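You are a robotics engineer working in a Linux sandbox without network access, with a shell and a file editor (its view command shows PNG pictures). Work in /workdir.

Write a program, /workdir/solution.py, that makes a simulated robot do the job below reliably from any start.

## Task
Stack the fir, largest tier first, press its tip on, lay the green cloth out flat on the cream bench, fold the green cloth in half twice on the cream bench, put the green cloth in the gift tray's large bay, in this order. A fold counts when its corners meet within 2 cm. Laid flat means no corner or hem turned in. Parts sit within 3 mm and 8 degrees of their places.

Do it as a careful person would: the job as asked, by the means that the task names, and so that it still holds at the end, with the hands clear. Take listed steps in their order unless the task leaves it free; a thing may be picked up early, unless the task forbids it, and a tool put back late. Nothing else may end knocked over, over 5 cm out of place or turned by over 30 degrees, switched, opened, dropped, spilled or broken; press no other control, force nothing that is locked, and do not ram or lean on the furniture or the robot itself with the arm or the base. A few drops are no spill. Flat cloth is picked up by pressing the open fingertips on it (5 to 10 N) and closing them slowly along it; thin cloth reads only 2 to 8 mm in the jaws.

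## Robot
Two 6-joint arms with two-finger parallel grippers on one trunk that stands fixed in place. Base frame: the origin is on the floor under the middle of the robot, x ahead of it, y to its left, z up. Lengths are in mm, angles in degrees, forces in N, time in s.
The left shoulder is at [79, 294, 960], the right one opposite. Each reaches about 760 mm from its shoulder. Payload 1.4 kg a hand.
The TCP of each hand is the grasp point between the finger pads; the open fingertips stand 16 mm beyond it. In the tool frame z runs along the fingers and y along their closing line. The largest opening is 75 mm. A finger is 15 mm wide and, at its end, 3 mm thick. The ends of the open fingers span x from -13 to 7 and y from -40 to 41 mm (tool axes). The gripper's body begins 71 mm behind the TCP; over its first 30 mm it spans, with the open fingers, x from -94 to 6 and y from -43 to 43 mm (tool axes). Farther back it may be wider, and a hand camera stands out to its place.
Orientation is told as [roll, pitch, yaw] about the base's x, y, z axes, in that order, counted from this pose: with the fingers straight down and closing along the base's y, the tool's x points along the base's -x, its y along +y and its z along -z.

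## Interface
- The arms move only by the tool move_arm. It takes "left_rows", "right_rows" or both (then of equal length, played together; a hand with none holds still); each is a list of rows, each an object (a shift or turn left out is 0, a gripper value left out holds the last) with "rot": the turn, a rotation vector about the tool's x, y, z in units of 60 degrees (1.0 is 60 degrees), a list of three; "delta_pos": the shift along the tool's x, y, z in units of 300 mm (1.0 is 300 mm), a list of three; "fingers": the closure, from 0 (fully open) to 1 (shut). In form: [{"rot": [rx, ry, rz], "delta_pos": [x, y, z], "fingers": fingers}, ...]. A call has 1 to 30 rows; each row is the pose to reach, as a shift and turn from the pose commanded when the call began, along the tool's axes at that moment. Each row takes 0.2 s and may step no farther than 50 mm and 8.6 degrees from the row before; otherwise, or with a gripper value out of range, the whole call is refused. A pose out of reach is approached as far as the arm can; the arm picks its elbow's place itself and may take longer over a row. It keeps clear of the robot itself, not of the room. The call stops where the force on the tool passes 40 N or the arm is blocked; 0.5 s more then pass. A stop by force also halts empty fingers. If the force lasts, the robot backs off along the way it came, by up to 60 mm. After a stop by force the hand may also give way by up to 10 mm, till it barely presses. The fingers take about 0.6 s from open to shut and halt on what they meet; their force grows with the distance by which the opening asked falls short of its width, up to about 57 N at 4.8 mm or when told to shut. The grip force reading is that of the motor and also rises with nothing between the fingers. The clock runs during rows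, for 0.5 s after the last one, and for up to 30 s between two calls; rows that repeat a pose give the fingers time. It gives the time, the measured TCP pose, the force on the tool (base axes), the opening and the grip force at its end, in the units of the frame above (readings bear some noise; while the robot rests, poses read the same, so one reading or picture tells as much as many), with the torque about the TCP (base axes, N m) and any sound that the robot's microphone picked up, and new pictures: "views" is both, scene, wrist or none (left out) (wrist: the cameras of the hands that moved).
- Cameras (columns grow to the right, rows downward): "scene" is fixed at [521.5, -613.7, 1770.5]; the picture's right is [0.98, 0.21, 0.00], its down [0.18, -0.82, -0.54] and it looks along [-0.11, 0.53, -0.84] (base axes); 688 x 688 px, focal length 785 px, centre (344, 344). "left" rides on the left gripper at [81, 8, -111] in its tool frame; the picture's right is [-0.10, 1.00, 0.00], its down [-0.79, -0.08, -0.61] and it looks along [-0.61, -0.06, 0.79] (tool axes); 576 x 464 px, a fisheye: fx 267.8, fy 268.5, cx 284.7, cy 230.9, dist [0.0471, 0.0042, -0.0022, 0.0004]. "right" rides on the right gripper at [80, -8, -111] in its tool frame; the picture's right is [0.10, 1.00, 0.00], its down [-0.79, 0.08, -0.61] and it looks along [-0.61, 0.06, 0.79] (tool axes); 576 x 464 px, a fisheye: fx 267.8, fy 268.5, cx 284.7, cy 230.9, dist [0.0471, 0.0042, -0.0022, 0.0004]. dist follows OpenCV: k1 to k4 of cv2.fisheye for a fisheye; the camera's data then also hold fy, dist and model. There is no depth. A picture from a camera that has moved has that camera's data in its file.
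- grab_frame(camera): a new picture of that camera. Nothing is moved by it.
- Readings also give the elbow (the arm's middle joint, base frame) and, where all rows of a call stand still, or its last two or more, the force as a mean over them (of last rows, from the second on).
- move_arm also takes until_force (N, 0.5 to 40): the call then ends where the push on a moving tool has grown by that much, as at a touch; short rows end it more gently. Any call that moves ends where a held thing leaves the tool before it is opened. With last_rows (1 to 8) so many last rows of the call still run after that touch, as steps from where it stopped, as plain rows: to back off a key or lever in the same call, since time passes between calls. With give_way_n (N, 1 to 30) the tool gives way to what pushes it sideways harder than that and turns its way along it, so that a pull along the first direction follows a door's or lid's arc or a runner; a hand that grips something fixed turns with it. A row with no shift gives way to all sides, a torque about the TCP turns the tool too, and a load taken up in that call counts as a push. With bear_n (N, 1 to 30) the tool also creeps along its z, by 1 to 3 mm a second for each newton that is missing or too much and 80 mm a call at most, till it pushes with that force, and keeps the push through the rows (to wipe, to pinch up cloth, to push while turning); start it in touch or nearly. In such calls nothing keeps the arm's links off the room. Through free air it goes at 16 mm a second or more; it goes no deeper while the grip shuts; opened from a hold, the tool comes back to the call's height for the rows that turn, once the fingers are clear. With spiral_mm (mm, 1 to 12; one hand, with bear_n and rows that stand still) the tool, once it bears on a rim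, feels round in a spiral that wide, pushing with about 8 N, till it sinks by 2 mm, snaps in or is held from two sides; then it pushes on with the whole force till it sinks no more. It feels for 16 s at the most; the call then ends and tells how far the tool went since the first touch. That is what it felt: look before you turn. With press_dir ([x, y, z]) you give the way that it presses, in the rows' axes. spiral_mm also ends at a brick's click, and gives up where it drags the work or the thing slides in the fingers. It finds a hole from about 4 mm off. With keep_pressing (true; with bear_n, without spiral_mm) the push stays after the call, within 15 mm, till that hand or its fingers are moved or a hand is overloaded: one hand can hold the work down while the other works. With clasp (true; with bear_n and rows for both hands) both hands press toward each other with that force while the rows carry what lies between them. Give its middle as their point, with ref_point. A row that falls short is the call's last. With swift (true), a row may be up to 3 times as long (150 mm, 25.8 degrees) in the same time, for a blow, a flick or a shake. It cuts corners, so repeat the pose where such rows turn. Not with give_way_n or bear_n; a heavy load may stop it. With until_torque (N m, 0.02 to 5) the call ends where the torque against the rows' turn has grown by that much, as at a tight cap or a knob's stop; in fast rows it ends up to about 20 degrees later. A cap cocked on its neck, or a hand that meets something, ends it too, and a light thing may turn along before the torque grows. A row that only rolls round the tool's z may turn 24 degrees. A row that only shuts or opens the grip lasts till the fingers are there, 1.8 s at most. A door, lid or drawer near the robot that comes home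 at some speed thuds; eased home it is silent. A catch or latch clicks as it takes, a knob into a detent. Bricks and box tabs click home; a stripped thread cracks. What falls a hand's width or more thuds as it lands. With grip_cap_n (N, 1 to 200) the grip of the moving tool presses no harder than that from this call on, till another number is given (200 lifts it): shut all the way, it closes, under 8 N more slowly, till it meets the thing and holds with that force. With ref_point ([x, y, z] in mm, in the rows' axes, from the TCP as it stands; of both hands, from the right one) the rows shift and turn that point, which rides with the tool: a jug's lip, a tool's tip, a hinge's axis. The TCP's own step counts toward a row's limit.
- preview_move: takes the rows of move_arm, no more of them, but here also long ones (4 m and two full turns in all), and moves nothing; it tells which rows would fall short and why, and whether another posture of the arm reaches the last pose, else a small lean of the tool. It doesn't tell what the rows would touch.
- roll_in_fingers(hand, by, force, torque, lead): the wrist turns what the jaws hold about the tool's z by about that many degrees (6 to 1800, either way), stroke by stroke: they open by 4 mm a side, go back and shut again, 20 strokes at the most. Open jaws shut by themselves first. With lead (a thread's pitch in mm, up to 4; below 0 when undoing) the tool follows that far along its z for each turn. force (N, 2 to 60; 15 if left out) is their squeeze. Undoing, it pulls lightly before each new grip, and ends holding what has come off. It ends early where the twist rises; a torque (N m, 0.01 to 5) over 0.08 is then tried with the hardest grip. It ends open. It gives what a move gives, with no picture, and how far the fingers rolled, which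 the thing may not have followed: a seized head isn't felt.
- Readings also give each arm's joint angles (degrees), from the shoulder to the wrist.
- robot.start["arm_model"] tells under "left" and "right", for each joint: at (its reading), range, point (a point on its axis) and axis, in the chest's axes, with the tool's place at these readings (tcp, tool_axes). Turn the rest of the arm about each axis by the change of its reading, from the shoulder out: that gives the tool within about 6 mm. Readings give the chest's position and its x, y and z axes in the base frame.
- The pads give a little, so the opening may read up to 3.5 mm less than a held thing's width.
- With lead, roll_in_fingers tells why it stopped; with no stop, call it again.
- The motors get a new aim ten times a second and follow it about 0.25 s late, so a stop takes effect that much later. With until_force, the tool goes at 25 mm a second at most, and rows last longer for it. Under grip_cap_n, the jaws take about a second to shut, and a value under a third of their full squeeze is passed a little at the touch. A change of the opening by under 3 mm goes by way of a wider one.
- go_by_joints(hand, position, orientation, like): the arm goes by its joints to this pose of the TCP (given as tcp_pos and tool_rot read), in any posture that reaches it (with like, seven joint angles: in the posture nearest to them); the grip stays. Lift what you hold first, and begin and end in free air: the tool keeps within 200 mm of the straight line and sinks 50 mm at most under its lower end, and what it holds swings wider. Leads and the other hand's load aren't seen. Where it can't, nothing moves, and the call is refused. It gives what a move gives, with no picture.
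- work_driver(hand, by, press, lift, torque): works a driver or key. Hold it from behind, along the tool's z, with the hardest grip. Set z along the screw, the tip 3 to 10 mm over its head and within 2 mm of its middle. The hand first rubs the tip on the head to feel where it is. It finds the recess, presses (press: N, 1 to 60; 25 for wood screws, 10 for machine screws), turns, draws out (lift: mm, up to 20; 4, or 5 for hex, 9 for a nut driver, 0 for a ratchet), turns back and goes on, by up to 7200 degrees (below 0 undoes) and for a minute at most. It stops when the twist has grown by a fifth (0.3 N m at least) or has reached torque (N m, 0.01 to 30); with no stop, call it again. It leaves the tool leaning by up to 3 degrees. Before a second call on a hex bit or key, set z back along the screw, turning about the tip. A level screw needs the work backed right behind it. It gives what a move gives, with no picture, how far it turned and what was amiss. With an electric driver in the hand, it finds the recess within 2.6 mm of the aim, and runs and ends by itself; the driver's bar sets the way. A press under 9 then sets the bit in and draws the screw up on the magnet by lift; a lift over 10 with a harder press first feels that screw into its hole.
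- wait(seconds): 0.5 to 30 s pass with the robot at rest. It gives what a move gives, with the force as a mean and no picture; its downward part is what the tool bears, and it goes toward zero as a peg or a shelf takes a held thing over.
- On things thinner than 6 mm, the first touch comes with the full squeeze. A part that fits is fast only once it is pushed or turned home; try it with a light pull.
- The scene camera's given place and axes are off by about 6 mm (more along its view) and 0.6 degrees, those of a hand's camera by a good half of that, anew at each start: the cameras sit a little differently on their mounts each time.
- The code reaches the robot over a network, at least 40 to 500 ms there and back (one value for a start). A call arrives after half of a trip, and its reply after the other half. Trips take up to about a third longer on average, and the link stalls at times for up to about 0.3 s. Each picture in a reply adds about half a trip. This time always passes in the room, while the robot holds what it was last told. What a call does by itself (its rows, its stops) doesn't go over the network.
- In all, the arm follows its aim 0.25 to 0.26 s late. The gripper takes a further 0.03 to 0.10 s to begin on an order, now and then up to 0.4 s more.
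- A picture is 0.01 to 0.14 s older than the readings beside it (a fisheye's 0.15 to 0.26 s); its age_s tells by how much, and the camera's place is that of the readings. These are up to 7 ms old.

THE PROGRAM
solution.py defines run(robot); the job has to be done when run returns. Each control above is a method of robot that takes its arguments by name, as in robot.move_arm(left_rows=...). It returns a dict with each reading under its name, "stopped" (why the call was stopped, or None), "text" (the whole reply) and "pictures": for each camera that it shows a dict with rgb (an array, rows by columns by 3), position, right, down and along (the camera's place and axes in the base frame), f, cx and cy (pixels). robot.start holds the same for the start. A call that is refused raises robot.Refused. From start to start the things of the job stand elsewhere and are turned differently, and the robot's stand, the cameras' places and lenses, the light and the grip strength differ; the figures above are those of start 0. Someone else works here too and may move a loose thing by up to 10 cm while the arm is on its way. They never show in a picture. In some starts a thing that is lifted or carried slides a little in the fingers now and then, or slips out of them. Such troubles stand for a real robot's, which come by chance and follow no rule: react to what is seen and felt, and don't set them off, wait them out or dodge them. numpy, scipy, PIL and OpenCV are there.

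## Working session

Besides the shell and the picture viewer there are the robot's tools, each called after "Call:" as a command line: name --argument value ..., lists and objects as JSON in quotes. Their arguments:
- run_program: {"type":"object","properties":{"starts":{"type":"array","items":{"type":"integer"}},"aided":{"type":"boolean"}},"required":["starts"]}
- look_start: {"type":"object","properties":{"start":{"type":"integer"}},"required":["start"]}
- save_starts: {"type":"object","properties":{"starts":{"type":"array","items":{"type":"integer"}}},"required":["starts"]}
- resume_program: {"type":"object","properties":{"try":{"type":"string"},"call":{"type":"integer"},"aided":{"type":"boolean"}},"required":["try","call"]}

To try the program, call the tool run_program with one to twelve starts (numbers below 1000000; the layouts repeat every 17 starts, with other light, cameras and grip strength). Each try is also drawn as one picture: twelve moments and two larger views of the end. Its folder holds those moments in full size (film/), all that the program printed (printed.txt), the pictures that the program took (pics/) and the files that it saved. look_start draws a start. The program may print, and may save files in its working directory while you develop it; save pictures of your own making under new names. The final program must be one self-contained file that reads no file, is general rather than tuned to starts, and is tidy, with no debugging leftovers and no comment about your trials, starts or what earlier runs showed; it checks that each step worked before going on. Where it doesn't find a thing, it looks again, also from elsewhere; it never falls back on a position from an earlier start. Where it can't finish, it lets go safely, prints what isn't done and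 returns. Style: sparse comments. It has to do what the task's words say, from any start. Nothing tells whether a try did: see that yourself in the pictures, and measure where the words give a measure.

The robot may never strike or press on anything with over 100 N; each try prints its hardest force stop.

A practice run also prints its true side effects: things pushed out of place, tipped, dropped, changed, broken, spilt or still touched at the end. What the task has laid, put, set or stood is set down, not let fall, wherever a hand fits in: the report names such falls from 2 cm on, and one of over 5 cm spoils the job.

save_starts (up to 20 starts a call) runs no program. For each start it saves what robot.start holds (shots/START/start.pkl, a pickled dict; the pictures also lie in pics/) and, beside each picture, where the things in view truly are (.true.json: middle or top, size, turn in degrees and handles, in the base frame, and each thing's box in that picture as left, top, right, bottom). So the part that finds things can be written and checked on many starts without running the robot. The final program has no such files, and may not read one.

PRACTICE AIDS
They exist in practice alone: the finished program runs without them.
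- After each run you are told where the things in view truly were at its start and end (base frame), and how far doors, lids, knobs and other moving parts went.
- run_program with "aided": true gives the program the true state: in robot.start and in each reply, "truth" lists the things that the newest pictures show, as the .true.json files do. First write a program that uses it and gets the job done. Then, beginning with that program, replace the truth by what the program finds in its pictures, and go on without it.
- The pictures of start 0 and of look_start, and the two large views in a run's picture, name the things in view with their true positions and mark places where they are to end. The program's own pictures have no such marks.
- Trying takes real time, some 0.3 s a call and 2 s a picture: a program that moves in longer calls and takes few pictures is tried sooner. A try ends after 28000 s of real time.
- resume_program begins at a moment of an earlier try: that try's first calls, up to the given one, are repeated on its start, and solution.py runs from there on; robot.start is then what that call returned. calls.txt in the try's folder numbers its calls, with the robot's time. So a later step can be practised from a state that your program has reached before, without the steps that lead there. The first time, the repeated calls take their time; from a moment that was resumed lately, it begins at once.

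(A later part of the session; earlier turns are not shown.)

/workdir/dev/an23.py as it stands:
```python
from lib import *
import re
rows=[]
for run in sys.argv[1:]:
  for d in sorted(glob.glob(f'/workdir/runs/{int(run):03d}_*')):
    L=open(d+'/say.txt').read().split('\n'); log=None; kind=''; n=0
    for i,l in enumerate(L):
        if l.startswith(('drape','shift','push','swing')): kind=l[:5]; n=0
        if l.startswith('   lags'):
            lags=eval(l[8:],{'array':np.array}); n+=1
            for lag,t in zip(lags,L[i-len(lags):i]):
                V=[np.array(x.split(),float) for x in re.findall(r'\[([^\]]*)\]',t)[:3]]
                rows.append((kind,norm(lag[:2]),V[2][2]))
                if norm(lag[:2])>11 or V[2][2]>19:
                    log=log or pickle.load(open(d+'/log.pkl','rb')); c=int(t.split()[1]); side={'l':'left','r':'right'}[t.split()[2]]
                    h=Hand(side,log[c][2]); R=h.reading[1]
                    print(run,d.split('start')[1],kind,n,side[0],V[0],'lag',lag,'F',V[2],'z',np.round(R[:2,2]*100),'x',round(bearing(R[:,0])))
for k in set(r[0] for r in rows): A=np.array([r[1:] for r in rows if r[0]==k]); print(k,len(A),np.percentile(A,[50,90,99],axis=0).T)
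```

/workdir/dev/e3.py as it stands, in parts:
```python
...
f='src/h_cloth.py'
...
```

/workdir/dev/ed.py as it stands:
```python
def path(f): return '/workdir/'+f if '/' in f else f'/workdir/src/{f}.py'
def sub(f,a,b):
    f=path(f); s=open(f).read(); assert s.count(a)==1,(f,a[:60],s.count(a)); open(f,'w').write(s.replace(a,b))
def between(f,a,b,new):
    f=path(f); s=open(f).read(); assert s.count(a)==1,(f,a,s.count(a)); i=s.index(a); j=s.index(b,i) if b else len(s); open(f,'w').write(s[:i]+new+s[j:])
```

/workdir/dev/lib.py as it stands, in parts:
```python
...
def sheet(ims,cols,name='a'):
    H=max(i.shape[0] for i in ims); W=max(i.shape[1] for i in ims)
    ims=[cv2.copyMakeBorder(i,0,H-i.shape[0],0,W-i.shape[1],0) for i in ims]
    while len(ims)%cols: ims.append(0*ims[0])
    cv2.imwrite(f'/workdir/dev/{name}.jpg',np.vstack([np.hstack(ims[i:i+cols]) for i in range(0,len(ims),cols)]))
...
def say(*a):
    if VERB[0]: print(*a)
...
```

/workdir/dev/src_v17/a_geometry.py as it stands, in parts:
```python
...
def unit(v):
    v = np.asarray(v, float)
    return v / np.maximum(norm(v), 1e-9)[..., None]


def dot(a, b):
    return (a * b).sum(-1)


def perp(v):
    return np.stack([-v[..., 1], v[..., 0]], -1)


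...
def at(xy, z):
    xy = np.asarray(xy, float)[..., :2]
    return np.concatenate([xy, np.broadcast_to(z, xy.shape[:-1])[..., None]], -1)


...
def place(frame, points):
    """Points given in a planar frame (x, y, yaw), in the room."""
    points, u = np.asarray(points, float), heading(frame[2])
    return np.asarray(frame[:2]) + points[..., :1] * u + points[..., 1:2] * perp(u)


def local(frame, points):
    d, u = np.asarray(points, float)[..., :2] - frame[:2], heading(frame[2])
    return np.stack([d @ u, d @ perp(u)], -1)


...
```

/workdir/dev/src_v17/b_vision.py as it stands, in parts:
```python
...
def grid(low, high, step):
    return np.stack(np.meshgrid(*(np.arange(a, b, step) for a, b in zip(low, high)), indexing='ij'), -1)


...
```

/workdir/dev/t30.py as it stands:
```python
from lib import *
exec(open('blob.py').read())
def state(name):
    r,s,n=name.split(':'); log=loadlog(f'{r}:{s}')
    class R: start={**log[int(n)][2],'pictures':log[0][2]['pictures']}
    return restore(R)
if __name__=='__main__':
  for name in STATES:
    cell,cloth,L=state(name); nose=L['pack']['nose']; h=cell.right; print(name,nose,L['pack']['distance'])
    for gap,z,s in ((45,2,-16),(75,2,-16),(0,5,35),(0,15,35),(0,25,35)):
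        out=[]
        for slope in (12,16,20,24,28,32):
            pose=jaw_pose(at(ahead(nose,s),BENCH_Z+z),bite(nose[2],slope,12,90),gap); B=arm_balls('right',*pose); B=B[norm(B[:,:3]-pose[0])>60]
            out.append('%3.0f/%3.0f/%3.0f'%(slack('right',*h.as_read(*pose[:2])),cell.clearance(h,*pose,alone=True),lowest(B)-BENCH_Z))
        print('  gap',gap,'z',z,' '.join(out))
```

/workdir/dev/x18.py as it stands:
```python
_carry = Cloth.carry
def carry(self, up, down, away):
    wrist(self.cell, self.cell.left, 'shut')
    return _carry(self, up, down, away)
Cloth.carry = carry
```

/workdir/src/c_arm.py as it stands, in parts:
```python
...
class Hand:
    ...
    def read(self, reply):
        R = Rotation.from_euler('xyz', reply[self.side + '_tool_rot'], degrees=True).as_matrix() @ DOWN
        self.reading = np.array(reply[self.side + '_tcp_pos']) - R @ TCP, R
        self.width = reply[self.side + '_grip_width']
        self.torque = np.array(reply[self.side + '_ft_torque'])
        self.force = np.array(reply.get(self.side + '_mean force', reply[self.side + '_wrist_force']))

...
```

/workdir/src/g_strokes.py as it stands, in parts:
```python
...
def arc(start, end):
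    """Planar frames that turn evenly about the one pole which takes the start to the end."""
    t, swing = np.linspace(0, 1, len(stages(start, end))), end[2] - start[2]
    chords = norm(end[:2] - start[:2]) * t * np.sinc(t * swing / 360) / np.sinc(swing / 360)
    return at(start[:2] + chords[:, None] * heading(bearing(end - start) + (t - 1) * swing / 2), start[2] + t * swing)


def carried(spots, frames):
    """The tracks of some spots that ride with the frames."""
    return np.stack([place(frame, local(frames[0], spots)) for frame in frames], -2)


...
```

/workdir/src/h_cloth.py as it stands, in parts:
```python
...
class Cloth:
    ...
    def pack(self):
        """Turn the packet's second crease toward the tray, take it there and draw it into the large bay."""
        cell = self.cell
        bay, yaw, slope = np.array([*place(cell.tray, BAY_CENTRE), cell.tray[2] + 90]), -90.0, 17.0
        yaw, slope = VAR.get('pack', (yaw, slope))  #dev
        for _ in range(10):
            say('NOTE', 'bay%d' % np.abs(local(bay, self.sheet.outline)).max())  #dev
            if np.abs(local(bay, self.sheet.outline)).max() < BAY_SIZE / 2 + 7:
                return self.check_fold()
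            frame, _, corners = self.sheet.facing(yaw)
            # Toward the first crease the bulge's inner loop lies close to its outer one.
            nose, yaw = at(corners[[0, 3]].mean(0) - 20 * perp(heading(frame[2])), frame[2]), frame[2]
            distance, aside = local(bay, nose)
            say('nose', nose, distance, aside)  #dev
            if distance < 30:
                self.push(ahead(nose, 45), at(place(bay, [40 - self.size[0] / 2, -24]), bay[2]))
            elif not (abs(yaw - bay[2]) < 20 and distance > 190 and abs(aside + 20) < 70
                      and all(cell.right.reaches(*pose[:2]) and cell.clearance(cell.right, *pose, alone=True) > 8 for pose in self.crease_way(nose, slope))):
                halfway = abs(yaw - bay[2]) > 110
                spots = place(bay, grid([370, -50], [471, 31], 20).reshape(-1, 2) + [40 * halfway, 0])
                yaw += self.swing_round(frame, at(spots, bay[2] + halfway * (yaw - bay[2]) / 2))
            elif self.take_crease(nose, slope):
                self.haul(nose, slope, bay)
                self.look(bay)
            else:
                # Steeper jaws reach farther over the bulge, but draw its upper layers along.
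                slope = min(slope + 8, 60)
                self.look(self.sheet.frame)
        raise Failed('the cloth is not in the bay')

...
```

```bash
cd /workdir/dev; cat > t37.py <<'E'
from t30 import *
cell,cloth,L=state('59:138:264'); frame=L['swing_round']['frame']; self=cloth; print(frame)
mass, spots = self.sheet.spots(0, 15), self.sheet.spots(26, 8)
crushing = np.maximum(45 - self.size[0] / 2 - local(frame, spots)[:, 0], 0)
print('     ',' '.join('%12d'%u for u in range(-120,121,40)))
for v in range(160,-161,-40):
    out=[]
    for u in range(-120,121,40):
        frames=arc(frame,at(place(frame,[u+.1,v]),frame[2]+90))
        drag = unit(carried(mass, frames[:2])[:, 1] - mass)
        torque = np.abs(dot(mass - spots[:, None], perp(drag)).mean(1))
        cost = torque + crushing - 0.2 * (spots - mass.mean(0)) @ unit(drag.mean(0))
        out.append('%3.0f(%3.0f,%3.0f)'%(cost.min(),*local(frame,spots[cost.argmin()])))
    print('%5d'%v,' '.join(out))
E
python3 t37.py; cat > an25.py <<'E'
from lib import *
import re
for run in sys.argv[1:]:
  for d in sorted(glob.glob(f'/workdir/runs/{int(run):03d}_*')):
    T=open(d+'/say.txt').read(); out=[]
    for l in T.split('\n'):
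        if l.startswith('swing'):
            V=[np.array(x.split(),float) for x in re.findall(r'\[([^\]]*)\]',l)[:3]]
            out.append('%4.0f %4.0f @%3.0f %3.0f'%(*local(V[0],V[1][:2]),*V[2]))
    print(run,d.split('start')[1],' | '.join(out))
E
python3 an25.py 58 59 > /tmp/a.txt; (python3 rep.py 58; python3 rep.py 59) | sed 's/^\([0-9]*\) .*|g/\1/' | sed 's/\[[0-9,]*\] //g; s/chk[^ ]*//g' > /tmp/b.txt; python3 - <<'E'
B={}
for l in open('/tmp/b.txt'): B.setdefault(l.split()[0],[]).append(l.strip())
for l in open('/tmp/a.txt'): s=l.split()[1]; print(l.strip().ljust(70),B[s].pop(0)[3:60])
E
```

```text
[498.8  23.   86.8]
              -120          -80          -40            0           40           80          120
  160  -8( 21, 40)  -8( 29, 40) -11( 44, 41) -11( 61, 34)  -7( 47,  1)  -8( 47, -7)  -7( 64,-14)
  120  -6( 21, 40)  -6( 29, 40) -10( 60, 42)  -7( 55,  2)  -7( 48,-15) -10( 64,-14) -11( 64,-22)
   80  -4( 21, 40)  -6( 44, 41)   1( 64,-22)  -2( 65,-46)  -7( 65,-38) -11( 65,-38) -12( 65,-38)
   40  -3( 21, 40)  -1( 61, 34)  20( 60, 42)  30( 65,-46)  17( 65,-46)   5( 65,-46)  -7( 49,-47)
    0  -1( 13, 39)   9( 60, 42)  39( 60, 42)  50( 60, 42)  41( 49,-47)  13(-47,-44)  -2( -7,-42)
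  -40  -6(-20, 46)   8(-44, 44)  24(-44, 44)  40(-44, 44)  27(-47,-44)   2(-47,-44)  -4(-15,-42)
  -80  -9(-43, 36)  -7(-44, 44)  -1(-44, 44)  11(-44, 44)  11(-47,-44)  -7(-39,-44)  -6(-15,-42)
 -120  -6(-43, 20)  -7(-43, 20)  -4(-35, 21)  -4(-42, 12)  -7(-48,-28)  -8(-31,-43)  -8(-15,-42)
 -160  -8(-42, 12)  -6(-50,  4)  -6(-49, -4)  -8(-48,-20)  -9(-39,-36)  -7(-31,-43)  -7(-15,-42)
58 117  -23  149 @ 58  46 |  -41 -107 @-48  32                          w2.0 <16>  |p <16> w0.0 <17> w1.6 <19>
58 121   20  119 @ 61 -10 |  -36  -84 @-49  48 |   65  -36 @ 63 -38     w1.9 <10>  |p <9> w1.9 <8>
58 127   63   51 @ 66 -42 |  -89   36 @ 59  43                          w2.1 <8>  |p <7> w3.0 <7>
58 128   43   91 @ 64 -33 |  -62   42 @ 64  39                          w1.9 <13>  |p <13> w3.0 <9>
58 129   57   65 @ 67 -43 |  -86   52 @ 51  45                          w2.0 <7>  |p <7> <6> w1.7 <7>
58 130   51  116 @ 62 -17 |  -69  -65 @-45  44 |   45  -29 @ 60 -43     w2.0 <8>  |p <8> <11> <8> w4.4 <10>
58 131   42   86 @ 66 -36 |  -66   39 @ 62  45                          w2.2 <9>  |p <9> w1.4 <12>
58 132   61   66 @ 66 -42 |  -80   49 @ 50  38                          w2.1 <10>  |p <9> w1.8 <9>
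58 133   67   76 @ 65 -43 |   29   62 @ 61 -44                          w2.2 <9>  |p <9> w1.9 <7>
58 81   63   68 @ 58 -41 |  -95   27 @ 56  40                          w2.0 <9>  |p <9> w2.0 <8>
58 93   69   62 @ 66 -42 |  -82   50 @ 59  45                          w2.0 <5>  |p <5> w2.0 <5>
58 96   49   90 @ 55 -34 |  -66   36 @ 58  44                          w2.0 <33>  |p <36> w3.0 <35>
59 134  -20  137 @ 62  37 |  -36 -100 @-48  32                          w2.8 <9>  |p <9> <10> w2.5 <11>
59 135   65   70 @ 67 -42 |  -86   48 @ 40  46                          w2.5 <8>  |p <8> <7> w2.2 <7>
59 136   47   85 @ 68 -34 |  -57  -67 @-47  42 |   65  -33 @ 67 -37     w2.2 <8>  |p <9> <8> w1.7 <10>
59 137   66   65 @ 66 -44 |  -79   56 @ 42  45                          w2.1 <8>  |p <9> <10> w2.1 <12>
59 138   31  120 @ 56 -11 |  -33  -87 @-43  42 |   48  -34 @ 57 -46     w2.1 <10>  |p <11> <12> <14> w2.7 <11>
59 139  -15  157 @ 62  46 |  -74  -82 @-45  41                          w2.2 <9>  |p <9> w3.1 <10>
59 140                                                                  |b [0.65] |d S [0.66] [0.95] |d S [0.93] STOP193 STOP193
59 142   69   73 @ 65 -42 |  -86   58 @ 41  45                          w2.1 <9>  |p <8> <9> w2.1 <9>
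59 143   29  133 @ 57  -1 |  -61  -79 @-46  43 |   65  -37 @ 67 -42     w2.3 <9>  |p <9> w2.7 <9>
59 144   70   62 @ 66 -43 |  -83   56 @ 48  46                          w1.9 <10>  |p <11> <10> w2.7 <12>
59 145   49   80 @ 64 -44 |  -38  -58 @-41  44 |   86  -50 @ 66 -43     w2.2 <14>  |p <15> <16> w3.5 <16>
59 96   29   93 @ 65 -24 |  -53  -84 @-50  40 |   63  -34 @ 59 -38     w2.0 <11>  |p <19> <21> <24> w2.8 <19>
```

```bash
cd /workdir/dev; python3 - <<'E'
from ed import *
sub('h_cloth','grid([370, -50], [471, 31], 20).reshape(-1, 2) + [40 * halfway, 0])','grid([405, -50], [470 + 40 * halfway, 31], 20).reshape(-1, 2))')
E
cd ..; dev/build.sh dev/xlib.py dev/x18.py; mkdir dev/src_v18; cp src/*.py dev/xlib.py dev/src_v18/; ls dev/src_v17 | head -20
```

```text
2388 solution.py
a_geometry.py
b_vision.py
c_arm.py
d_cell.py
e_fir.py
f_shape.py
g_strokes.py
h_cloth.py
z_main.py
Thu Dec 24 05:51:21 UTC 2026
```

Call:
run_program --starts '[140,146,147,148,149,150,151,152,153,154,155,156]' --aided true

```text
start 140: the program ran to its end; ended at 682 s after 274 calls; force stops 0; side effects: none; picture: runs/060_start140/film.png
truly, at the start (base frame, mm): largest fir tier middle [334.0, -164.0, 748.0], turned -70.0 degrees; large fir tier middle [597.0, -58.0, 748.0], turned 154.0 degrees; middle fir tier middle [245.0, -145.0, 748.0], turned 63.0 degrees; small fir tier middle [486.0, -80.0, 748.0], turned 93.0 degrees; smallest fir tier middle [414.0, -61.0, 748.0], turned -105.0 degrees; fir tip middle [256.0, -76.0, 755.0], turned 159.0 degrees; green cloth middle [432.0, 202.0, 742.0], its own corners [[277.0, 347.0, 741.0], [506.0, 171.0, 742.0], [609.0, 76.0, 741.0], [483.0, 227.0, 741.0]], 65% lying open; cream bench top [457.0, -45.0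, 740.0], turned -90.0 degrees; gift tray's large bay top [432.0, -340.0, 745.0], turned -90.0 degrees; fir tree foot middle [267.0, -290.0, 809.0], turned -90.0 degrees; gift tray middle [382.0, -340.0, 755.0], turned -90.0 degrees
truly, at the end (base frame, mm): largest fir tier middle [265.0, -291.0, 787.0], turned -104.0 degrees; large fir tier middle [265.0, -290.0, 804.0], turned 108.0 degrees; middle fir tier middle [265.0, -291.0, 821.0], turned 37.0 degrees; small fir tier middle [265.0, -291.0, 838.0], turned 8.0 degrees; smallest fir tier middle [265.0, -290.0, 855.0], turned -167.0 degrees; fir tip middle [266.0, -291.0, 879.0], turned 118.0 degrees; green cloth middle [439.0, -340.0, 748.0], its own corners [[369.0, -246.0, 746.0], [368.0, -248.0, 746.0], [372.0, -251.0, 748.0], [367.0, -258.0, 749.0]], 26% lying open; cream bench top [457.0, -45.0, 740.0], turned -90.0 degrees; gift tray's large bay top [432.0, -340.0, 745.0], turned -90.0 degrees; fir tree foot middle [266.0, -291.0, 809.0], turned -90.0 degrees; gift tray middle [382.0, -340.0, 755.0], turned -90.0 degrees

start 146: the program ran to its end; ended at 677 s after 300 calls; force stops 0; side effects: none; picture: runs/060_start146/film.png
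truly, at the start (base frame, mm): largest fir tier middle [305.0, -36.0, 748.0], turned -11.0 degrees; large fir tier middle [604.0, 64.0, 748.0], turned 107.0 degrees; middle fir tier middle [206.0, 28.0, 748.0], turned -92.0 degrees; small fir tier middle [394.0, 56.0, 748.0], turned -117.0 degrees; smallest fir tier middle [381.0, -61.0, 748.0], turned 118.0 degrees; fir tip middle [279.0, 43.0, 755.0], turned 130.0 degrees; green cloth middle [427.0, 270.0, 742.0], its own corners [[229.0, 348.0, 741.0], [507.0, 268.0, 742.0], [638.0, 217.0, 741.0], [465.0, 310.0, 741.0]], 65% lying open; cream bench top [457.0, 55.0, 740.0], turned -90.0 degrees; gift tray's large bay top [432.0, -240.0, 745.0], turned -90.0 degrees; fir tree foot middle [267.0, -190.0, 809.0], turned -90.0 degrees; gift tray middle [382.0, -240.0, 755.0], turned -90.0 degrees
truly, at the end (base frame, mm): largest fir tier middle [267.0, -197.0, 787.0], turned -40.0 degrees; large fir tier middle [267.0, -197.0, 804.0], turned 11.0 degrees; middle fir tier middle [267.0, -197.0, 821.0], turned -30.0 degrees; small fir tier middle [267.0, -197.0, 838.0], turned -180.0 degrees; smallest fir tier middle [266.0, -197.0, 855.0], turned 88.0 degrees; fir tip middle [266.0, -197.0, 880.0], turned 94.0 degrees; green cloth middle [441.0, -232.0, 748.0], its own corners [[373.0, -139.0, 746.0], [371.0, -142.0, 746.0], [372.0, -142.0, 748.0], [366.0, -149.0, 748.0]], 26% lying open; cream bench top [457.0, 55.0, 740.0], turned -90.0 degrees; gift tray's large bay top [432.0, -240.0, 745.0], turned -90.0 degrees; fir tree foot middle [266.0, -197.0, 809.0], turned -88.0 degrees; gift tray middle [382.0, -240.0, 755.0], turned -90.0 degrees

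start 147: the program ran to its end; ended at 648 s after 292 calls; force stops 0; side effects: none; picture: runs/060_start147/film.png
truly, at the start (base frame, mm): largest fir tier middle [266.0, -36.0, 748.0], turned 132.0 degrees; large fir tier middle [360.0, -103.0, 748.0], turned -87.0 degrees; middle fir tier middle [615.0, -72.0, 748.0], turned 130.0 degrees; small fir tier middle [507.0, -109.0, 748.0], turned -55.0 degrees; smallest fir tier middle [513.0, -31.0, 748.0], turned 56.0 degrees; fir tip middle [370.0, -17.0, 755.0], turned 168.0 degrees; green cloth middle [514.0, 241.0, 742.0], its own corners [[328.0, 344.0, 741.0], [593.0, 229.0, 742.0], [717.0, 161.0, 741.0], [556.0, 278.0, 741.0]], 65% lying open; cream bench top [507.0, 5.0, 740.0], turned -90.0 degrees; gift tray's large bay top [482.0, -290.0, 745.0], turned -90.0 degrees; fir tree foot middle [317.0, -240.0, 809.0], turned -90.0 degrees; gift tray middle [432.0, -290.0, 755.0], turned -90.0 degrees
truly, at the end (base frame, mm): largest fir tier middle [318.0, -240.0, 787.0], turned 105.0 degrees; large fir tier middle [318.0, -240.0, 804.0], turned -105.0 degrees; middle fir tier middle [318.0, -240.0, 821.0], turned 22.0 degrees; small fir tier middle [318.0, -240.0, 838.0], turned -114.0 degrees; smallest fir tier middle [318.0, -240.0, 855.0], turned -2.0 degrees; fir tip middle [317.0, -240.0, 879.0], turned 109.0 degrees; green cloth middle [489.0, -283.0, 748.0], its own corners [[422.0, -188.0, 746.0], [420.0, -190.0, 746.0], [425.0, -192.0, 748.0], [421.0, -197.0, 749.0]], 27% lying open; cream bench top [507.0, 5.0, 740.0], turned -90.0 degrees; gift tray's large bay top [482.0, -290.0, 745.0], turned -90.0 degrees; fir tree foot middle [317.0, -240.0, 809.0],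 turned -90.0 degrees; gift tray middle [432.0, -290.0, 755.0], turned -90.0 degrees

start 148: the program ran to its end; ended at 568 s after 271 calls; force stops 0; side effects: none; picture: runs/060_start148/film.png
truly, at the start (base frame, mm): largest fir tier middle [412.0, -43.0, 748.0], turned 80.0 degrees; large fir tier middle [508.0, -81.0, 748.0], turned 107.0 degrees; middle fir tier middle [310.0, -87.0, 748.0], turned -36.0 degrees; small fir tier middle [646.0, -115.0, 748.0], turned -69.0 degrees; smallest fir tier middle [495.0, 1.0, 748.0], turned 158.0 degrees; fir tip middle [341.0, -5.0, 755.0], turned 101.0 degrees; green cloth middle [459.0, 219.0, 742.0], its own corners [[281.0, 335.0, 741.0], [537.0, 201.0, 742.0], [656.0, 125.0, 741.0], [504.0, 253.0, 741.0]], 65% lying open; cream bench top [507.0, 5.0, 740.0], turned -90.0 degrees; gift tray's large bay top [482.0, -290.0, 745.0], turned -90.0 degrees; fir tree foot middle [317.0, -240.0, 809.0], turned -90.0 degrees; gift tray middle [432.0, -290.0, 755.0], turned -90.0 degrees
truly, at the end (base frame, mm): largest fir tier middle [318.0, -242.0, 787.0], turned -3.0 degrees; large fir tier middle [318.0, -242.0, 804.0], turned 47.0 degrees; middle fir tier middle [317.0, -242.0, 821.0], turned -42.0 degrees; small fir tier middle [317.0, -242.0, 838.0], turned -132.0 degrees; smallest fir tier middle [317.0, -242.0, 855.0], turned 77.0 degrees; fir tip middle [317.0, -242.0, 879.0], turned 30.0 degrees; green cloth middle [488.0, -282.0, 748.0], its own corners [[422.0, -188.0, 746.0], [422.0, -191.0, 747.0], [421.0, -193.0, 747.0], [416.0, -198.0, 749.0]], 26% lying open; cream bench top [507.0, 5.0, 740.0], turned -90.0 degrees; gift tray's large bay top [482.0, -290.0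, 745.0], turned -90.0 degrees; fir tree foot middle [317.0, -242.0, 809.0], turned -90.0 degrees; gift tray middle [432.0, -290.0, 755.0], turned -90.0 degrees

start 149: the program ran to its end; ended at 569 s after 259 calls; force stops 0; side effects: none; picture: runs/060_start149/film.png
truly, at the start (base frame, mm): largest fir tier middle [333.0, -121.0, 748.0], turned -88.0 degrees; large fir tier middle [541.0, -78.0, 748.0], turned 85.0 degrees; middle fir tier middle [263.0, -8.0, 748.0], turned -1.0 degrees; small fir tier middle [352.0, -41.0, 748.0], turned 48.0 degrees; smallest fir tier middle [480.0, 8.0, 748.0], turned 116.0 degrees; fir tip middle [393.0, -120.0, 755.0], turned 9.0 degrees; green cloth middle [378.0, 235.0, 742.0], its own corners [[210.0, 365.0, 741.0], [454.0, 210.0, 742.0], [566.0, 125.0, 741.0], [426.0, 264.0, 741.0]], 65% lying open; cream bench top [457.0, 5.0, 740.0], turned -90.0 degrees; gift tray's large bay top [432.0, -290.0, 745.0], turned -90.0 degrees; fir tree foot middle [267.0, -240.0, 809.0], turned -90.0 degrees; gift tray middle [382.0, -290.0, 755.0], turned -90.0 degrees
truly, at the end (base frame, mm): largest fir tier middle [269.0, -240.0, 787.0], turned -166.0 degrees; large fir tier middle [269.0, -240.0, 804.0], turned 14.0 degrees; middle fir tier middle [269.0, -240.0, 821.0], turned -42.0 degrees; small fir tier middle [269.0, -240.0, 838.0], turned 11.0 degrees; smallest fir tier middle [269.0, -240.0, 855.0], turned 43.0 degrees; fir tip middle [269.0, -240.0, 880.0], turned -13.0 degrees; green cloth middle [441.0, -282.0, 748.0], its own corners [[376.0, -187.0, 746.0], [375.0, -189.0, 746.0], [376.0, -191.0, 748.0], [372.0, -195.0, 749.0]], 26% lying open; cream bench top [457.0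, 5.0, 740.0], turned -90.0 degrees; gift tray's large bay top [432.0, -290.0, 745.0], turned -90.0 degrees; fir tree foot middle [269.0, -240.0, 809.0], turned -90.0 degrees; gift tray middle [382.0, -290.0, 755.0], turned -90.0 degrees

start 150: the program ran to its end; ended at 590 s after 291 calls; force stops 0; side effects: none; picture: runs/060_start150/film.png
truly, at the start (base frame, mm): largest fir tier middle [437.0, -62.0, 748.0], turned 166.0 degrees; large fir tier middle [665.0, -67.0, 748.0], turned 126.0 degrees; middle fir tier middle [244.0, -120.0, 748.0], turned 87.0 degrees; small fir tier middle [312.0, -40.0, 748.0], turned 161.0 degrees; smallest fir tier middle [513.0, -63.0, 748.0], turned 153.0 degrees; fir tip middle [573.0, -62.0, 755.0], turned -71.0 degrees; green cloth middle [457.0, 208.0, 742.0], its own corners [[320.0, 371.0, 741.0], [526.0, 168.0, 742.0], [617.0, 61.0, 741.0], [509.0, 228.0, 741.0]], 64% lying open; cream bench top [507.0, 5.0, 740.0], turned -90.0 degrees; gift tray's large bay top [482.0, -290.0, 745.0], turned -90.0 degrees; fir tree foot middle [317.0, -240.0, 809.0], turned -90.0 degrees; gift tray middle [432.0, -290.0, 755.0], turned -90.0 degrees
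truly, at the end (base frame, mm): largest fir tier middle [317.0, -239.0, 787.0], turned 108.0 degrees; large fir tier middle [317.0, -239.0, 804.0], turned 78.0 degrees; middle fir tier middle [317.0, -239.0, 821.0], turned 77.0 degrees; small fir tier middle [317.0, -239.0, 838.0], turned 128.0 degrees; smallest fir tier middle [317.0, -239.0, 855.0], turned 90.0 degrees; fir tip middle [316.0, -239.0, 880.0], turned -153.0 degrees; green cloth middle [490.0, -279.0, 748.0], its own corners [[424.0, -183.0, 746.0], [424.0, -185.0, 747.0], [427.0, -187.0, 748.0], [422.0, -191.0, 748.0]], 27% lying open; cream bench top [507.0, 5.0, 740.0], turned -90.0 degrees; gift tray's large bay top [482.0, -290.0, 745.0], turned -90.0 degrees; fir tree foot middle [316.0, -239.0, 809.0], turned -90.0 degrees; gift tray middle [432.0, -290.0, 755.0], turned -90.0 degrees

start 151: the program ran to its end; ended at 655 s after 313 calls; force stops 0; side effects: none; picture: runs/060_start151/film.png
truly, at the start (base frame, mm): largest fir tier middle [401.0, -59.0, 748.0], turned -110.0 degrees; large fir tier middle [649.0, 43.0, 748.0], turned -144.0 degrees; middle fir tier middle [311.0, -34.0, 748.0], turned 90.0 degrees; small fir tier middle [550.0, 18.0, 748.0], turned -8.0 degrees; smallest fir tier middle [448.0, 33.0, 748.0], turned 122.0 degrees; fir tip middle [616.0, -72.0, 755.0], turned -136.0 degrees; green cloth middle [543.0, 252.0, 742.0], its own corners [[352.0, 344.0, 741.0], [623.0, 245.0, 742.0], [750.0, 185.0, 741.0], [583.0, 292.0, 741.0]], 65% lying open; cream bench top [557.0, 55.0, 740.0], turned -90.0 degrees; gift tray's large bay top [532.0, -240.0, 745.0], turned -90.0 degrees; fir tree foot middle [367.0, -190.0, 809.0], turned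 -90.0 degrees; gift tray middle [482.0, -240.0, 755.0], turned -90.0 degrees
truly, at the end (base frame, mm): largest fir tier middle [369.0, -191.0, 787.0], turned -105.0 degrees; large fir tier middle [369.0, -191.0, 804.0], turned 152.0 degrees; middle fir tier middle [368.0, -191.0, 821.0], turned 73.0 degrees; small fir tier middle [368.0, -191.0, 838.0], turned 15.0 degrees; smallest fir tier middle [368.0, -192.0, 855.0], turned 61.0 degrees; fir tip middle [368.0, -191.0, 880.0], turned 170.0 degrees; green cloth middle [534.0, -241.0, 748.0], its own corners [[463.0, -151.0, 746.0], [462.0, -151.0, 746.0], [466.0, -152.0, 748.0], [460.0, -159.0, 748.0]], 27% lying open; cream bench top [557.0, 55.0, 740.0], turned -90.0 degrees; gift tray's large bay top [532.0, -240.0, 745.0], turned -90.0 degrees; fir tree foot middle [368.0, -191.0, 809.0], turned -90.0 degrees; gift tray middle [482.0, -240.0, 755.0], turned -90.0 degrees

start 152: the program ran to its end; ended at 623 s after 266 calls; force stops 0; side effects: none; picture: runs/060_start152/film.png
truly, at the start (base frame, mm): largest fir tier middle [330.0, -145.0, 748.0], turned 59.0 degrees; large fir tier middle [505.0, -100.0, 748.0], turned -123.0 degrees; middle fir tier middle [244.0, -79.0, 748.0], turned -62.0 degrees; small fir tier middle [335.0, -59.0, 748.0], turned 7.0 degrees; smallest fir tier middle [427.0, -69.0, 748.0], turned -146.0 degrees; fir tip middle [202.0, -183.0, 755.0], turned -64.0 degrees; green cloth middle [446.0, 168.0, 742.0], its own corners [[269.0, 287.0, 741.0], [523.0, 149.0, 742.0], [640.0, 70.0, 741.0], [491.0, 201.0, 741.0]], 64% lying open; cream bench top [457.0, -45.0, 740.0], turned -90.0 degrees; gift tray's large bay top [432.0, -340.0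, 745.0], turned -90.0 degrees; fir tree foot middle [267.0, -290.0, 809.0], turned -90.0 degrees; gift tray middle [382.0, -340.0, 755.0], turned -90.0 degrees
truly, at the end (base frame, mm): largest fir tier middle [266.0, -292.0, 787.0], turned 23.0 degrees; large fir tier middle [266.0, -292.0, 804.0], turned 165.0 degrees; middle fir tier middle [266.0, -292.0, 821.0], turned -88.0 degrees; small fir tier middle [266.0, -291.0, 838.0], turned -40.0 degrees; smallest fir tier middle [267.0, -291.0, 855.0], turned 156.0 degrees; fir tip middle [266.0, -291.0, 880.0], turned -39.0 degrees; green cloth middle [438.0, -338.0, 748.0], its own corners [[375.0, -240.0, 746.0], [372.0, -243.0, 746.0], [372.0, -247.0, 748.0], [369.0, -251.0, 749.0]], 27% lying open; cream bench top [457.0, -45.0, 740.0], turned -90.0 degrees; gift tray's large bay top [432.0, -340.0, 745.0], turned -90.0 degrees; fir tree foot middle [266.0, -291.0, 809.0], turned -90.0 degrees; gift tray middle [382.0, -340.0, 755.0], turned -90.0 degrees

start 153: the program ran to its end; ended at 696 s after 311 calls; force stops 0; side effects: none; picture: runs/060_start153/film.png
truly, at the start (base frame, mm): largest fir tier middle [271.0, 13.0, 748.0], turned 148.0 degrees; large fir tier middle [526.0, -23.0, 748.0], turned -95.0 degrees; middle fir tier middle [359.0, 57.0, 748.0], turned -61.0 degrees; small fir tier middle [607.0, -57.0, 748.0], turned -74.0 degrees; smallest fir tier middle [395.0, -84.0, 748.0], turned -167.0 degrees; fir tip middle [454.0, -74.0, 755.0], turned 111.0 degrees; green cloth middle [484.0, 314.0, 742.0], its own corners [[339.0, 469.0, 741.0], [555.0, 278.0, 742.0], [652.0, 175.0, 741.0], [537.0, 334.0, 741.0]], 65% lying open; cream bench top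 [507.0, 55.0, 740.0], turned -90.0 degrees; gift tray's large bay top [482.0, -240.0, 745.0], turned -90.0 degrees; fir tree foot middle [317.0, -190.0, 809.0], turned -90.0 degrees; gift tray middle [432.0, -240.0, 755.0], turned -90.0 degrees
truly, at the end (base frame, mm): largest fir tier middle [317.0, -192.0, 787.0], turned 111.0 degrees; large fir tier middle [317.0, -191.0, 804.0], turned -139.0 degrees; middle fir tier middle [317.0, -191.0, 821.0], turned -116.0 degrees; small fir tier middle [317.0, -191.0, 838.0], turned -139.0 degrees; smallest fir tier middle [317.0, -191.0, 855.0], turned 163.0 degrees; fir tip middle [317.0, -191.0, 880.0], turned 74.0 degrees; green cloth middle [491.0, -244.0, 748.0], its own corners [[427.0, -144.0, 746.0], [425.0, -149.0, 746.0], [432.0, -152.0, 748.0], [427.0, -156.0, 749.0]], 27% lying open; cream bench top [507.0, 55.0, 740.0], turned -90.0 degrees; gift tray's large bay top [482.0, -240.0, 745.0], turned -90.0 degrees; fir tree foot middle [317.0, -191.0, 809.0], turned -90.0 degrees; gift tray middle [432.0, -240.0, 755.0], turned -90.0 degrees

start 154: the program ran to its end; ended at 580 s after 274 calls; force stops 0; side effects: none; picture: runs/060_start154/film.png
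truly, at the start (base frame, mm): largest fir tier middle [375.0, -70.0, 748.0], turned -91.0 degrees; large fir tier middle [572.0, -104.0, 748.0], turned 12.0 degrees; middle fir tier middle [238.0, -157.0, 748.0], turned -81.0 degrees; small fir tier middle [218.0, -70.0, 748.0], turned -119.0 degrees; smallest fir tier middle [432.0, -144.0, 748.0], turned -145.0 degrees; fir tip middle [357.0, -156.0, 755.0], turned 7.0 degrees; green cloth middle [472.0, 143.0, 742.0], its own corners [[288.0, 251.0, 741.0], [550.0, 129.0, 742.0], [672.0, 55.0, 741.0], [516.0, 178.0, 741.0]], 65% lying open; cream bench top [457.0, -45.0, 740.0], turned -90.0 degrees; gift tray's large bay top [432.0, -340.0, 745.0], turned -90.0 degrees; fir tree foot middle [267.0, -290.0, 809.0], turned -90.0 degrees; gift tray middle [382.0, -340.0, 755.0], turned -90.0 degrees
truly, at the end (base frame, mm): largest fir tier middle [269.0, -289.0, 787.0], turned -133.0 degrees; large fir tier middle [269.0, -289.0, 804.0], turned -64.0 degrees; middle fir tier middle [269.0, -289.0, 821.0], turned -79.0 degrees; small fir tier middle [269.0, -289.0, 838.0], turned -92.0 degrees; smallest fir tier middle [269.0, -290.0, 855.0], turned 177.0 degrees; fir tip middle [269.0, -289.0, 880.0], turned -12.0 degrees; green cloth middle [437.0, -333.0, 748.0], its own corners [[367.0, -240.0, 746.0], [365.0, -243.0, 746.0], [371.0, -243.0, 748.0], [367.0, -248.0, 749.0]], 26% lying open; cream bench top [457.0, -45.0, 740.0], turned -90.0 degrees; gift tray's large bay top [432.0, -340.0, 745.0], turned -90.0 degrees; fir tree foot middle [269.0, -289.0, 809.0], turned -90.0 degrees; gift tray middle [382.0, -340.0, 755.0], turned -90.0 degrees

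start 155: the program ran to its end; ended at 617 s after 287 calls; force stops 0; side effects: none; picture: runs/060_start155/film.png
truly, at the start (base frame, mm): largest fir tier middle [478.0, -87.0, 748.0], turned 127.0 degrees; large fir tier middle [691.0, -71.0, 748.0], turned -129.0 degrees; middle fir tier middle [393.0, -137.0, 748.0], turned 168.0 degrees; small fir tier middle [556.0, -177.0, 748.0], turned -100.0 degrees; smallest fir tier middle [566.0, -78.0, 748.0], turned 65.0 degrees; fir tip middle [331.0, -121.0, 755.0], turned -26.0 degrees; green cloth middle [519.0, 178.0, 742.0], its own corners [[338.0, 290.0, 741.0], [597.0, 162.0, 742.0], [717.0, 88.0, 741.0], [563.0, 213.0, 741.0]], 65% lying open; cream bench top [557.0, -45.0, 740.0], turned -90.0 degrees; gift tray's large bay top [532.0, -340.0, 745.0], turned -90.0 degrees; fir tree foot middle [367.0, -290.0, 809.0], turned -90.0 degrees; gift tray middle [482.0, -340.0, 755.0], turned -90.0 degrees
truly, at the end (base frame, mm): largest fir tier middle [367.0, -292.0, 787.0], turned 70.0 degrees; large fir tier middle [367.0, -292.0, 804.0], turned 156.0 degrees; middle fir tier middle [367.0, -292.0, 821.0], turned 162.0 degrees; small fir tier middle [367.0, -292.0, 838.0], turned -164.0 degrees; smallest fir tier middle [367.0, -292.0, 855.0], turned -9.0 degrees; fir tip middle [367.0, -292.0, 880.0], turned -52.0 degrees; green cloth middle [538.0, -341.0, 748.0], its own corners [[479.0, -240.0, 746.0], [476.0, -245.0, 746.0], [475.0, -248.0, 750.0], [470.0, -255.0, 752.0]], 27% lying open; cream bench top [557.0, -45.0, 740.0], turned -90.0 degrees; gift tray's large bay top [532.0, -340.0, 745.0], turned -90.0 degrees; fir tree foot middle [367.0, -292.0, 809.0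], turned -90.0 degrees; gift tray middle [482.0, -340.0, 755.0], turned -90.0 degrees

start 156: the program ran to its end; ended at 584 s after 279 calls; force stops 0; side effects: none; picture: runs/060_start156/film.png
truly, at the start (base frame, mm): largest fir tier middle [432.0, -137.0, 748.0], turned -89.0 degrees; large fir tier middle [564.0, -148.0, 748.0], turned -126.0 degrees; middle fir tier middle [327.0, -132.0, 748.0], turned 52.0 degrees; small fir tier middle [583.0, -225.0, 748.0], turned -55.0 degrees; smallest fir tier middle [685.0, -131.0, 748.0], turned 111.0 degrees; fir tip middle [463.0, -201.0, 755.0], turned -3.0 degrees; green cloth middle [538.0, 130.0, 742.0], its own corners [[334.0, 189.0, 741.0], [617.0, 135.0, 742.0], [753.0, 97.0, 741.0], [573.0, 173.0, 741.0]], 65% lying open; cream bench top [557.0, -95.0, 740.0], turned -90.0 degrees; gift tray's large bay top [532.0, -390.0, 745.0], turned -90.0 degrees; fir tree foot middle [367.0, -340.0, 809.0], turned -90.0 degrees; gift tray middle [482.0, -390.0, 755.0], turned -90.0 degrees
truly, at the end (base frame, mm): largest fir tier middle [367.0, -340.0, 787.0], turned -121.0 degrees; large fir tier middle [367.0, -340.0, 804.0], turned 168.0 degrees; middle fir tier middle [366.0, -340.0, 821.0], turned 53.0 degrees; small fir tier middle [367.0, -340.0, 838.0], turned -110.0 degrees; smallest fir tier middle [367.0, -340.0, 855.0], turned 47.0 degrees; fir tip middle [367.0, -340.0, 879.0], turned -24.0 degrees; green cloth middle [545.0, -387.0, 748.0], its own corners [[481.0, -291.0, 746.0], [481.0, -294.0, 746.0], [481.0, -296.0, 748.0], [476.0, -300.0, 749.0]], 27% lying open; cream bench top [557.0, -95.0, 740.0], turned -90.0 degrees; gift tray's large bay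 top [532.0, -390.0, 745.0], turned -90.0 degrees; fir tree foot middle [367.0, -340.0, 809.0], turned -90.0 degrees; gift tray middle [482.0, -390.0, 755.0], turned -90.0 degrees
```

```bash
cd /workdir/dev; python3 rep.py 60 | cut -c1-300; python3 an23.py 60 | cut -c1-150; python3 an24.py 60
```

```text
140 |b [0.65] |d S [0.65] [0.93] |d S [0.89] [1.0 z5] |f w2.0/2.0 [0,3] chk-2+5,3 |g [1,4] w2.0 <8> chk+1+1,10 |p <8> <9> w3.3 <12> chk+2+0,6
146 |b miss miss miss miss [0.65] |d S [0.64] [0.94] |d S [0.91] [1.0 z12] |f w1.8/1.8 [4,5] chk-1+4,2 |g [5,5] [4,5] w2.1 <10> chk+3+4,7 |p <9> <11> w1.8 <12> chk+0-3,5
147 |b [0.65] |d S [0.65] [0.94] |d S [0.89] [1.0 z11] |f w1.8/1.8 [0,3] chk-2-1,3 |g [1,2] w2.2 <6> chk+2+0,6 |p <7> <8> w2.9 <9> chk+3+0,7
148 |b [0.65] |d S [0.65] [0.94] |d S [0.88] [1.0 z16] |f w1.8/1.9 [2,5] chk-1+0,3 |g [3,5] w2.1 <9> chk+2+3,7 |p <11> w2.1 <12> chk+3-3,6
149 |b [0.65] |d S [0.65] [0.95] |d S [0.92] [1.0 z3] |f w1.9/1.9 [0,1] chk-1+1,3 |g [1,2] [1,3] w2.2 <8> chk+1+2,6 |p <9> w2.2 <9> chk+4-1,7
150 |b [0.65] |d S [0.65] [0.94] |d S [0.88] [1.0 z14] |f w1.8/1.8 [1,1] chk-1+2,2 |g [1,3] w2.1 <8> chk+2-1,8 |p <8> <9> w2.8 <8> chk+2+1,6
151 |b [0.65] |d S [0.62] S [0.61] [0.94] |d S [0.88] [0.98 z15] |f w1.8/2.0 [1,3] chk-2-1,2 |g [1,3] w2.1 <9> chk+3+0,6 |p <9> w2.9 <9> chk+1+0,6
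152 |b [0.64] |d S [0.65] [0.94] |d S [0.93] [1.0 z6] |f w1.8/2.0 [3,2] chk-1+3,3 |g [4,2] w2.1 <9> chk+1+1,6 |p <11> w2.3 <13> chk+2-1,5
153 |b SLIP [0.65] |d S [0.66] [0.94] |d S [0.92] [1.0 z13] |f w1.9/1.9 [4,5] chk-1+0,3 |g [4,5] [4,3] w1.9 <7> chk+1+1,6 |p <10> <9> w2.6 <12> chk+3+0,5
154 |b [0.65] |d S [0.65] [0.95] |d S [0.92] [1.0 z7] |f w2.0/2.0 [4,4] chk-1+2,4 |g [4,4] w2.0 <7> chk+1+2,6 |p <7> w2.8 <8> chk+2-1,6
155 |b [0.65] |d S [0.66] [0.95] |d S [0.91] [1.0 z9] |f w1.9/1.9 [3,6] chk-2+3,3 |g [4,6] [5,5] w2.1 <14> chk+0+3,7 |p <16> <18> w3.1 <17> chk+3-2,5
156 |b [0.65] |d S [0.65] [0.94] |d S [0.86] [0.97 z16] |f w1.9/1.9 [2,5] chk-2-2,3 |g [3,4] w2.2 <9> chk+2+2,7 |p <11> <12> w2.2 <10> chk+1-1,6
60 140 drape 7 l [567.2 194.9 743.9] lag [-13.5  -1.    0.2] F [0.3 0.1 9.9] z [ -2. -28.] x -124
drape 336 [[ 3.3  5.8  7.9]
 [ 9.4 11.2 13.7]]
swing 96 [[1.9 3.7 5.4]
 [5.3 6.9 7.9]]
push  35 [[1.4 2.7 3.1]
 [4.7 6.7 7.9]]
shift 153 [[ 2.5  4.8  7.5]
 [ 6.6  8.9 12.9]]
0.2 0.3 2 left 0.5 F [8.  8.4 8.7 8.8] lag [-4.4 -3.2 -2.2 -1.9] J3 [122.2 124.7 127.7]
0.3 0.5 29 left 0.72 F [ 6.8  9.  12.2 14.2] lag [-7.1 -2.4  0.6  3.3] J3 [100.  143.7 150.3]
0.5 1 164 left 0.62 F [ 7.1  9.3 11.5 14.4] lag [-9.7 -2.4  0.7  4.9] J3 [ 68.4 115.7 149.4]
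1 9 141 left 0.32 F [ 8.3  9.6 10.9 12.8] lag [-13.5  -2.7  -0.3   4.3] J3 [ 50.1  89.6 146.4]
```

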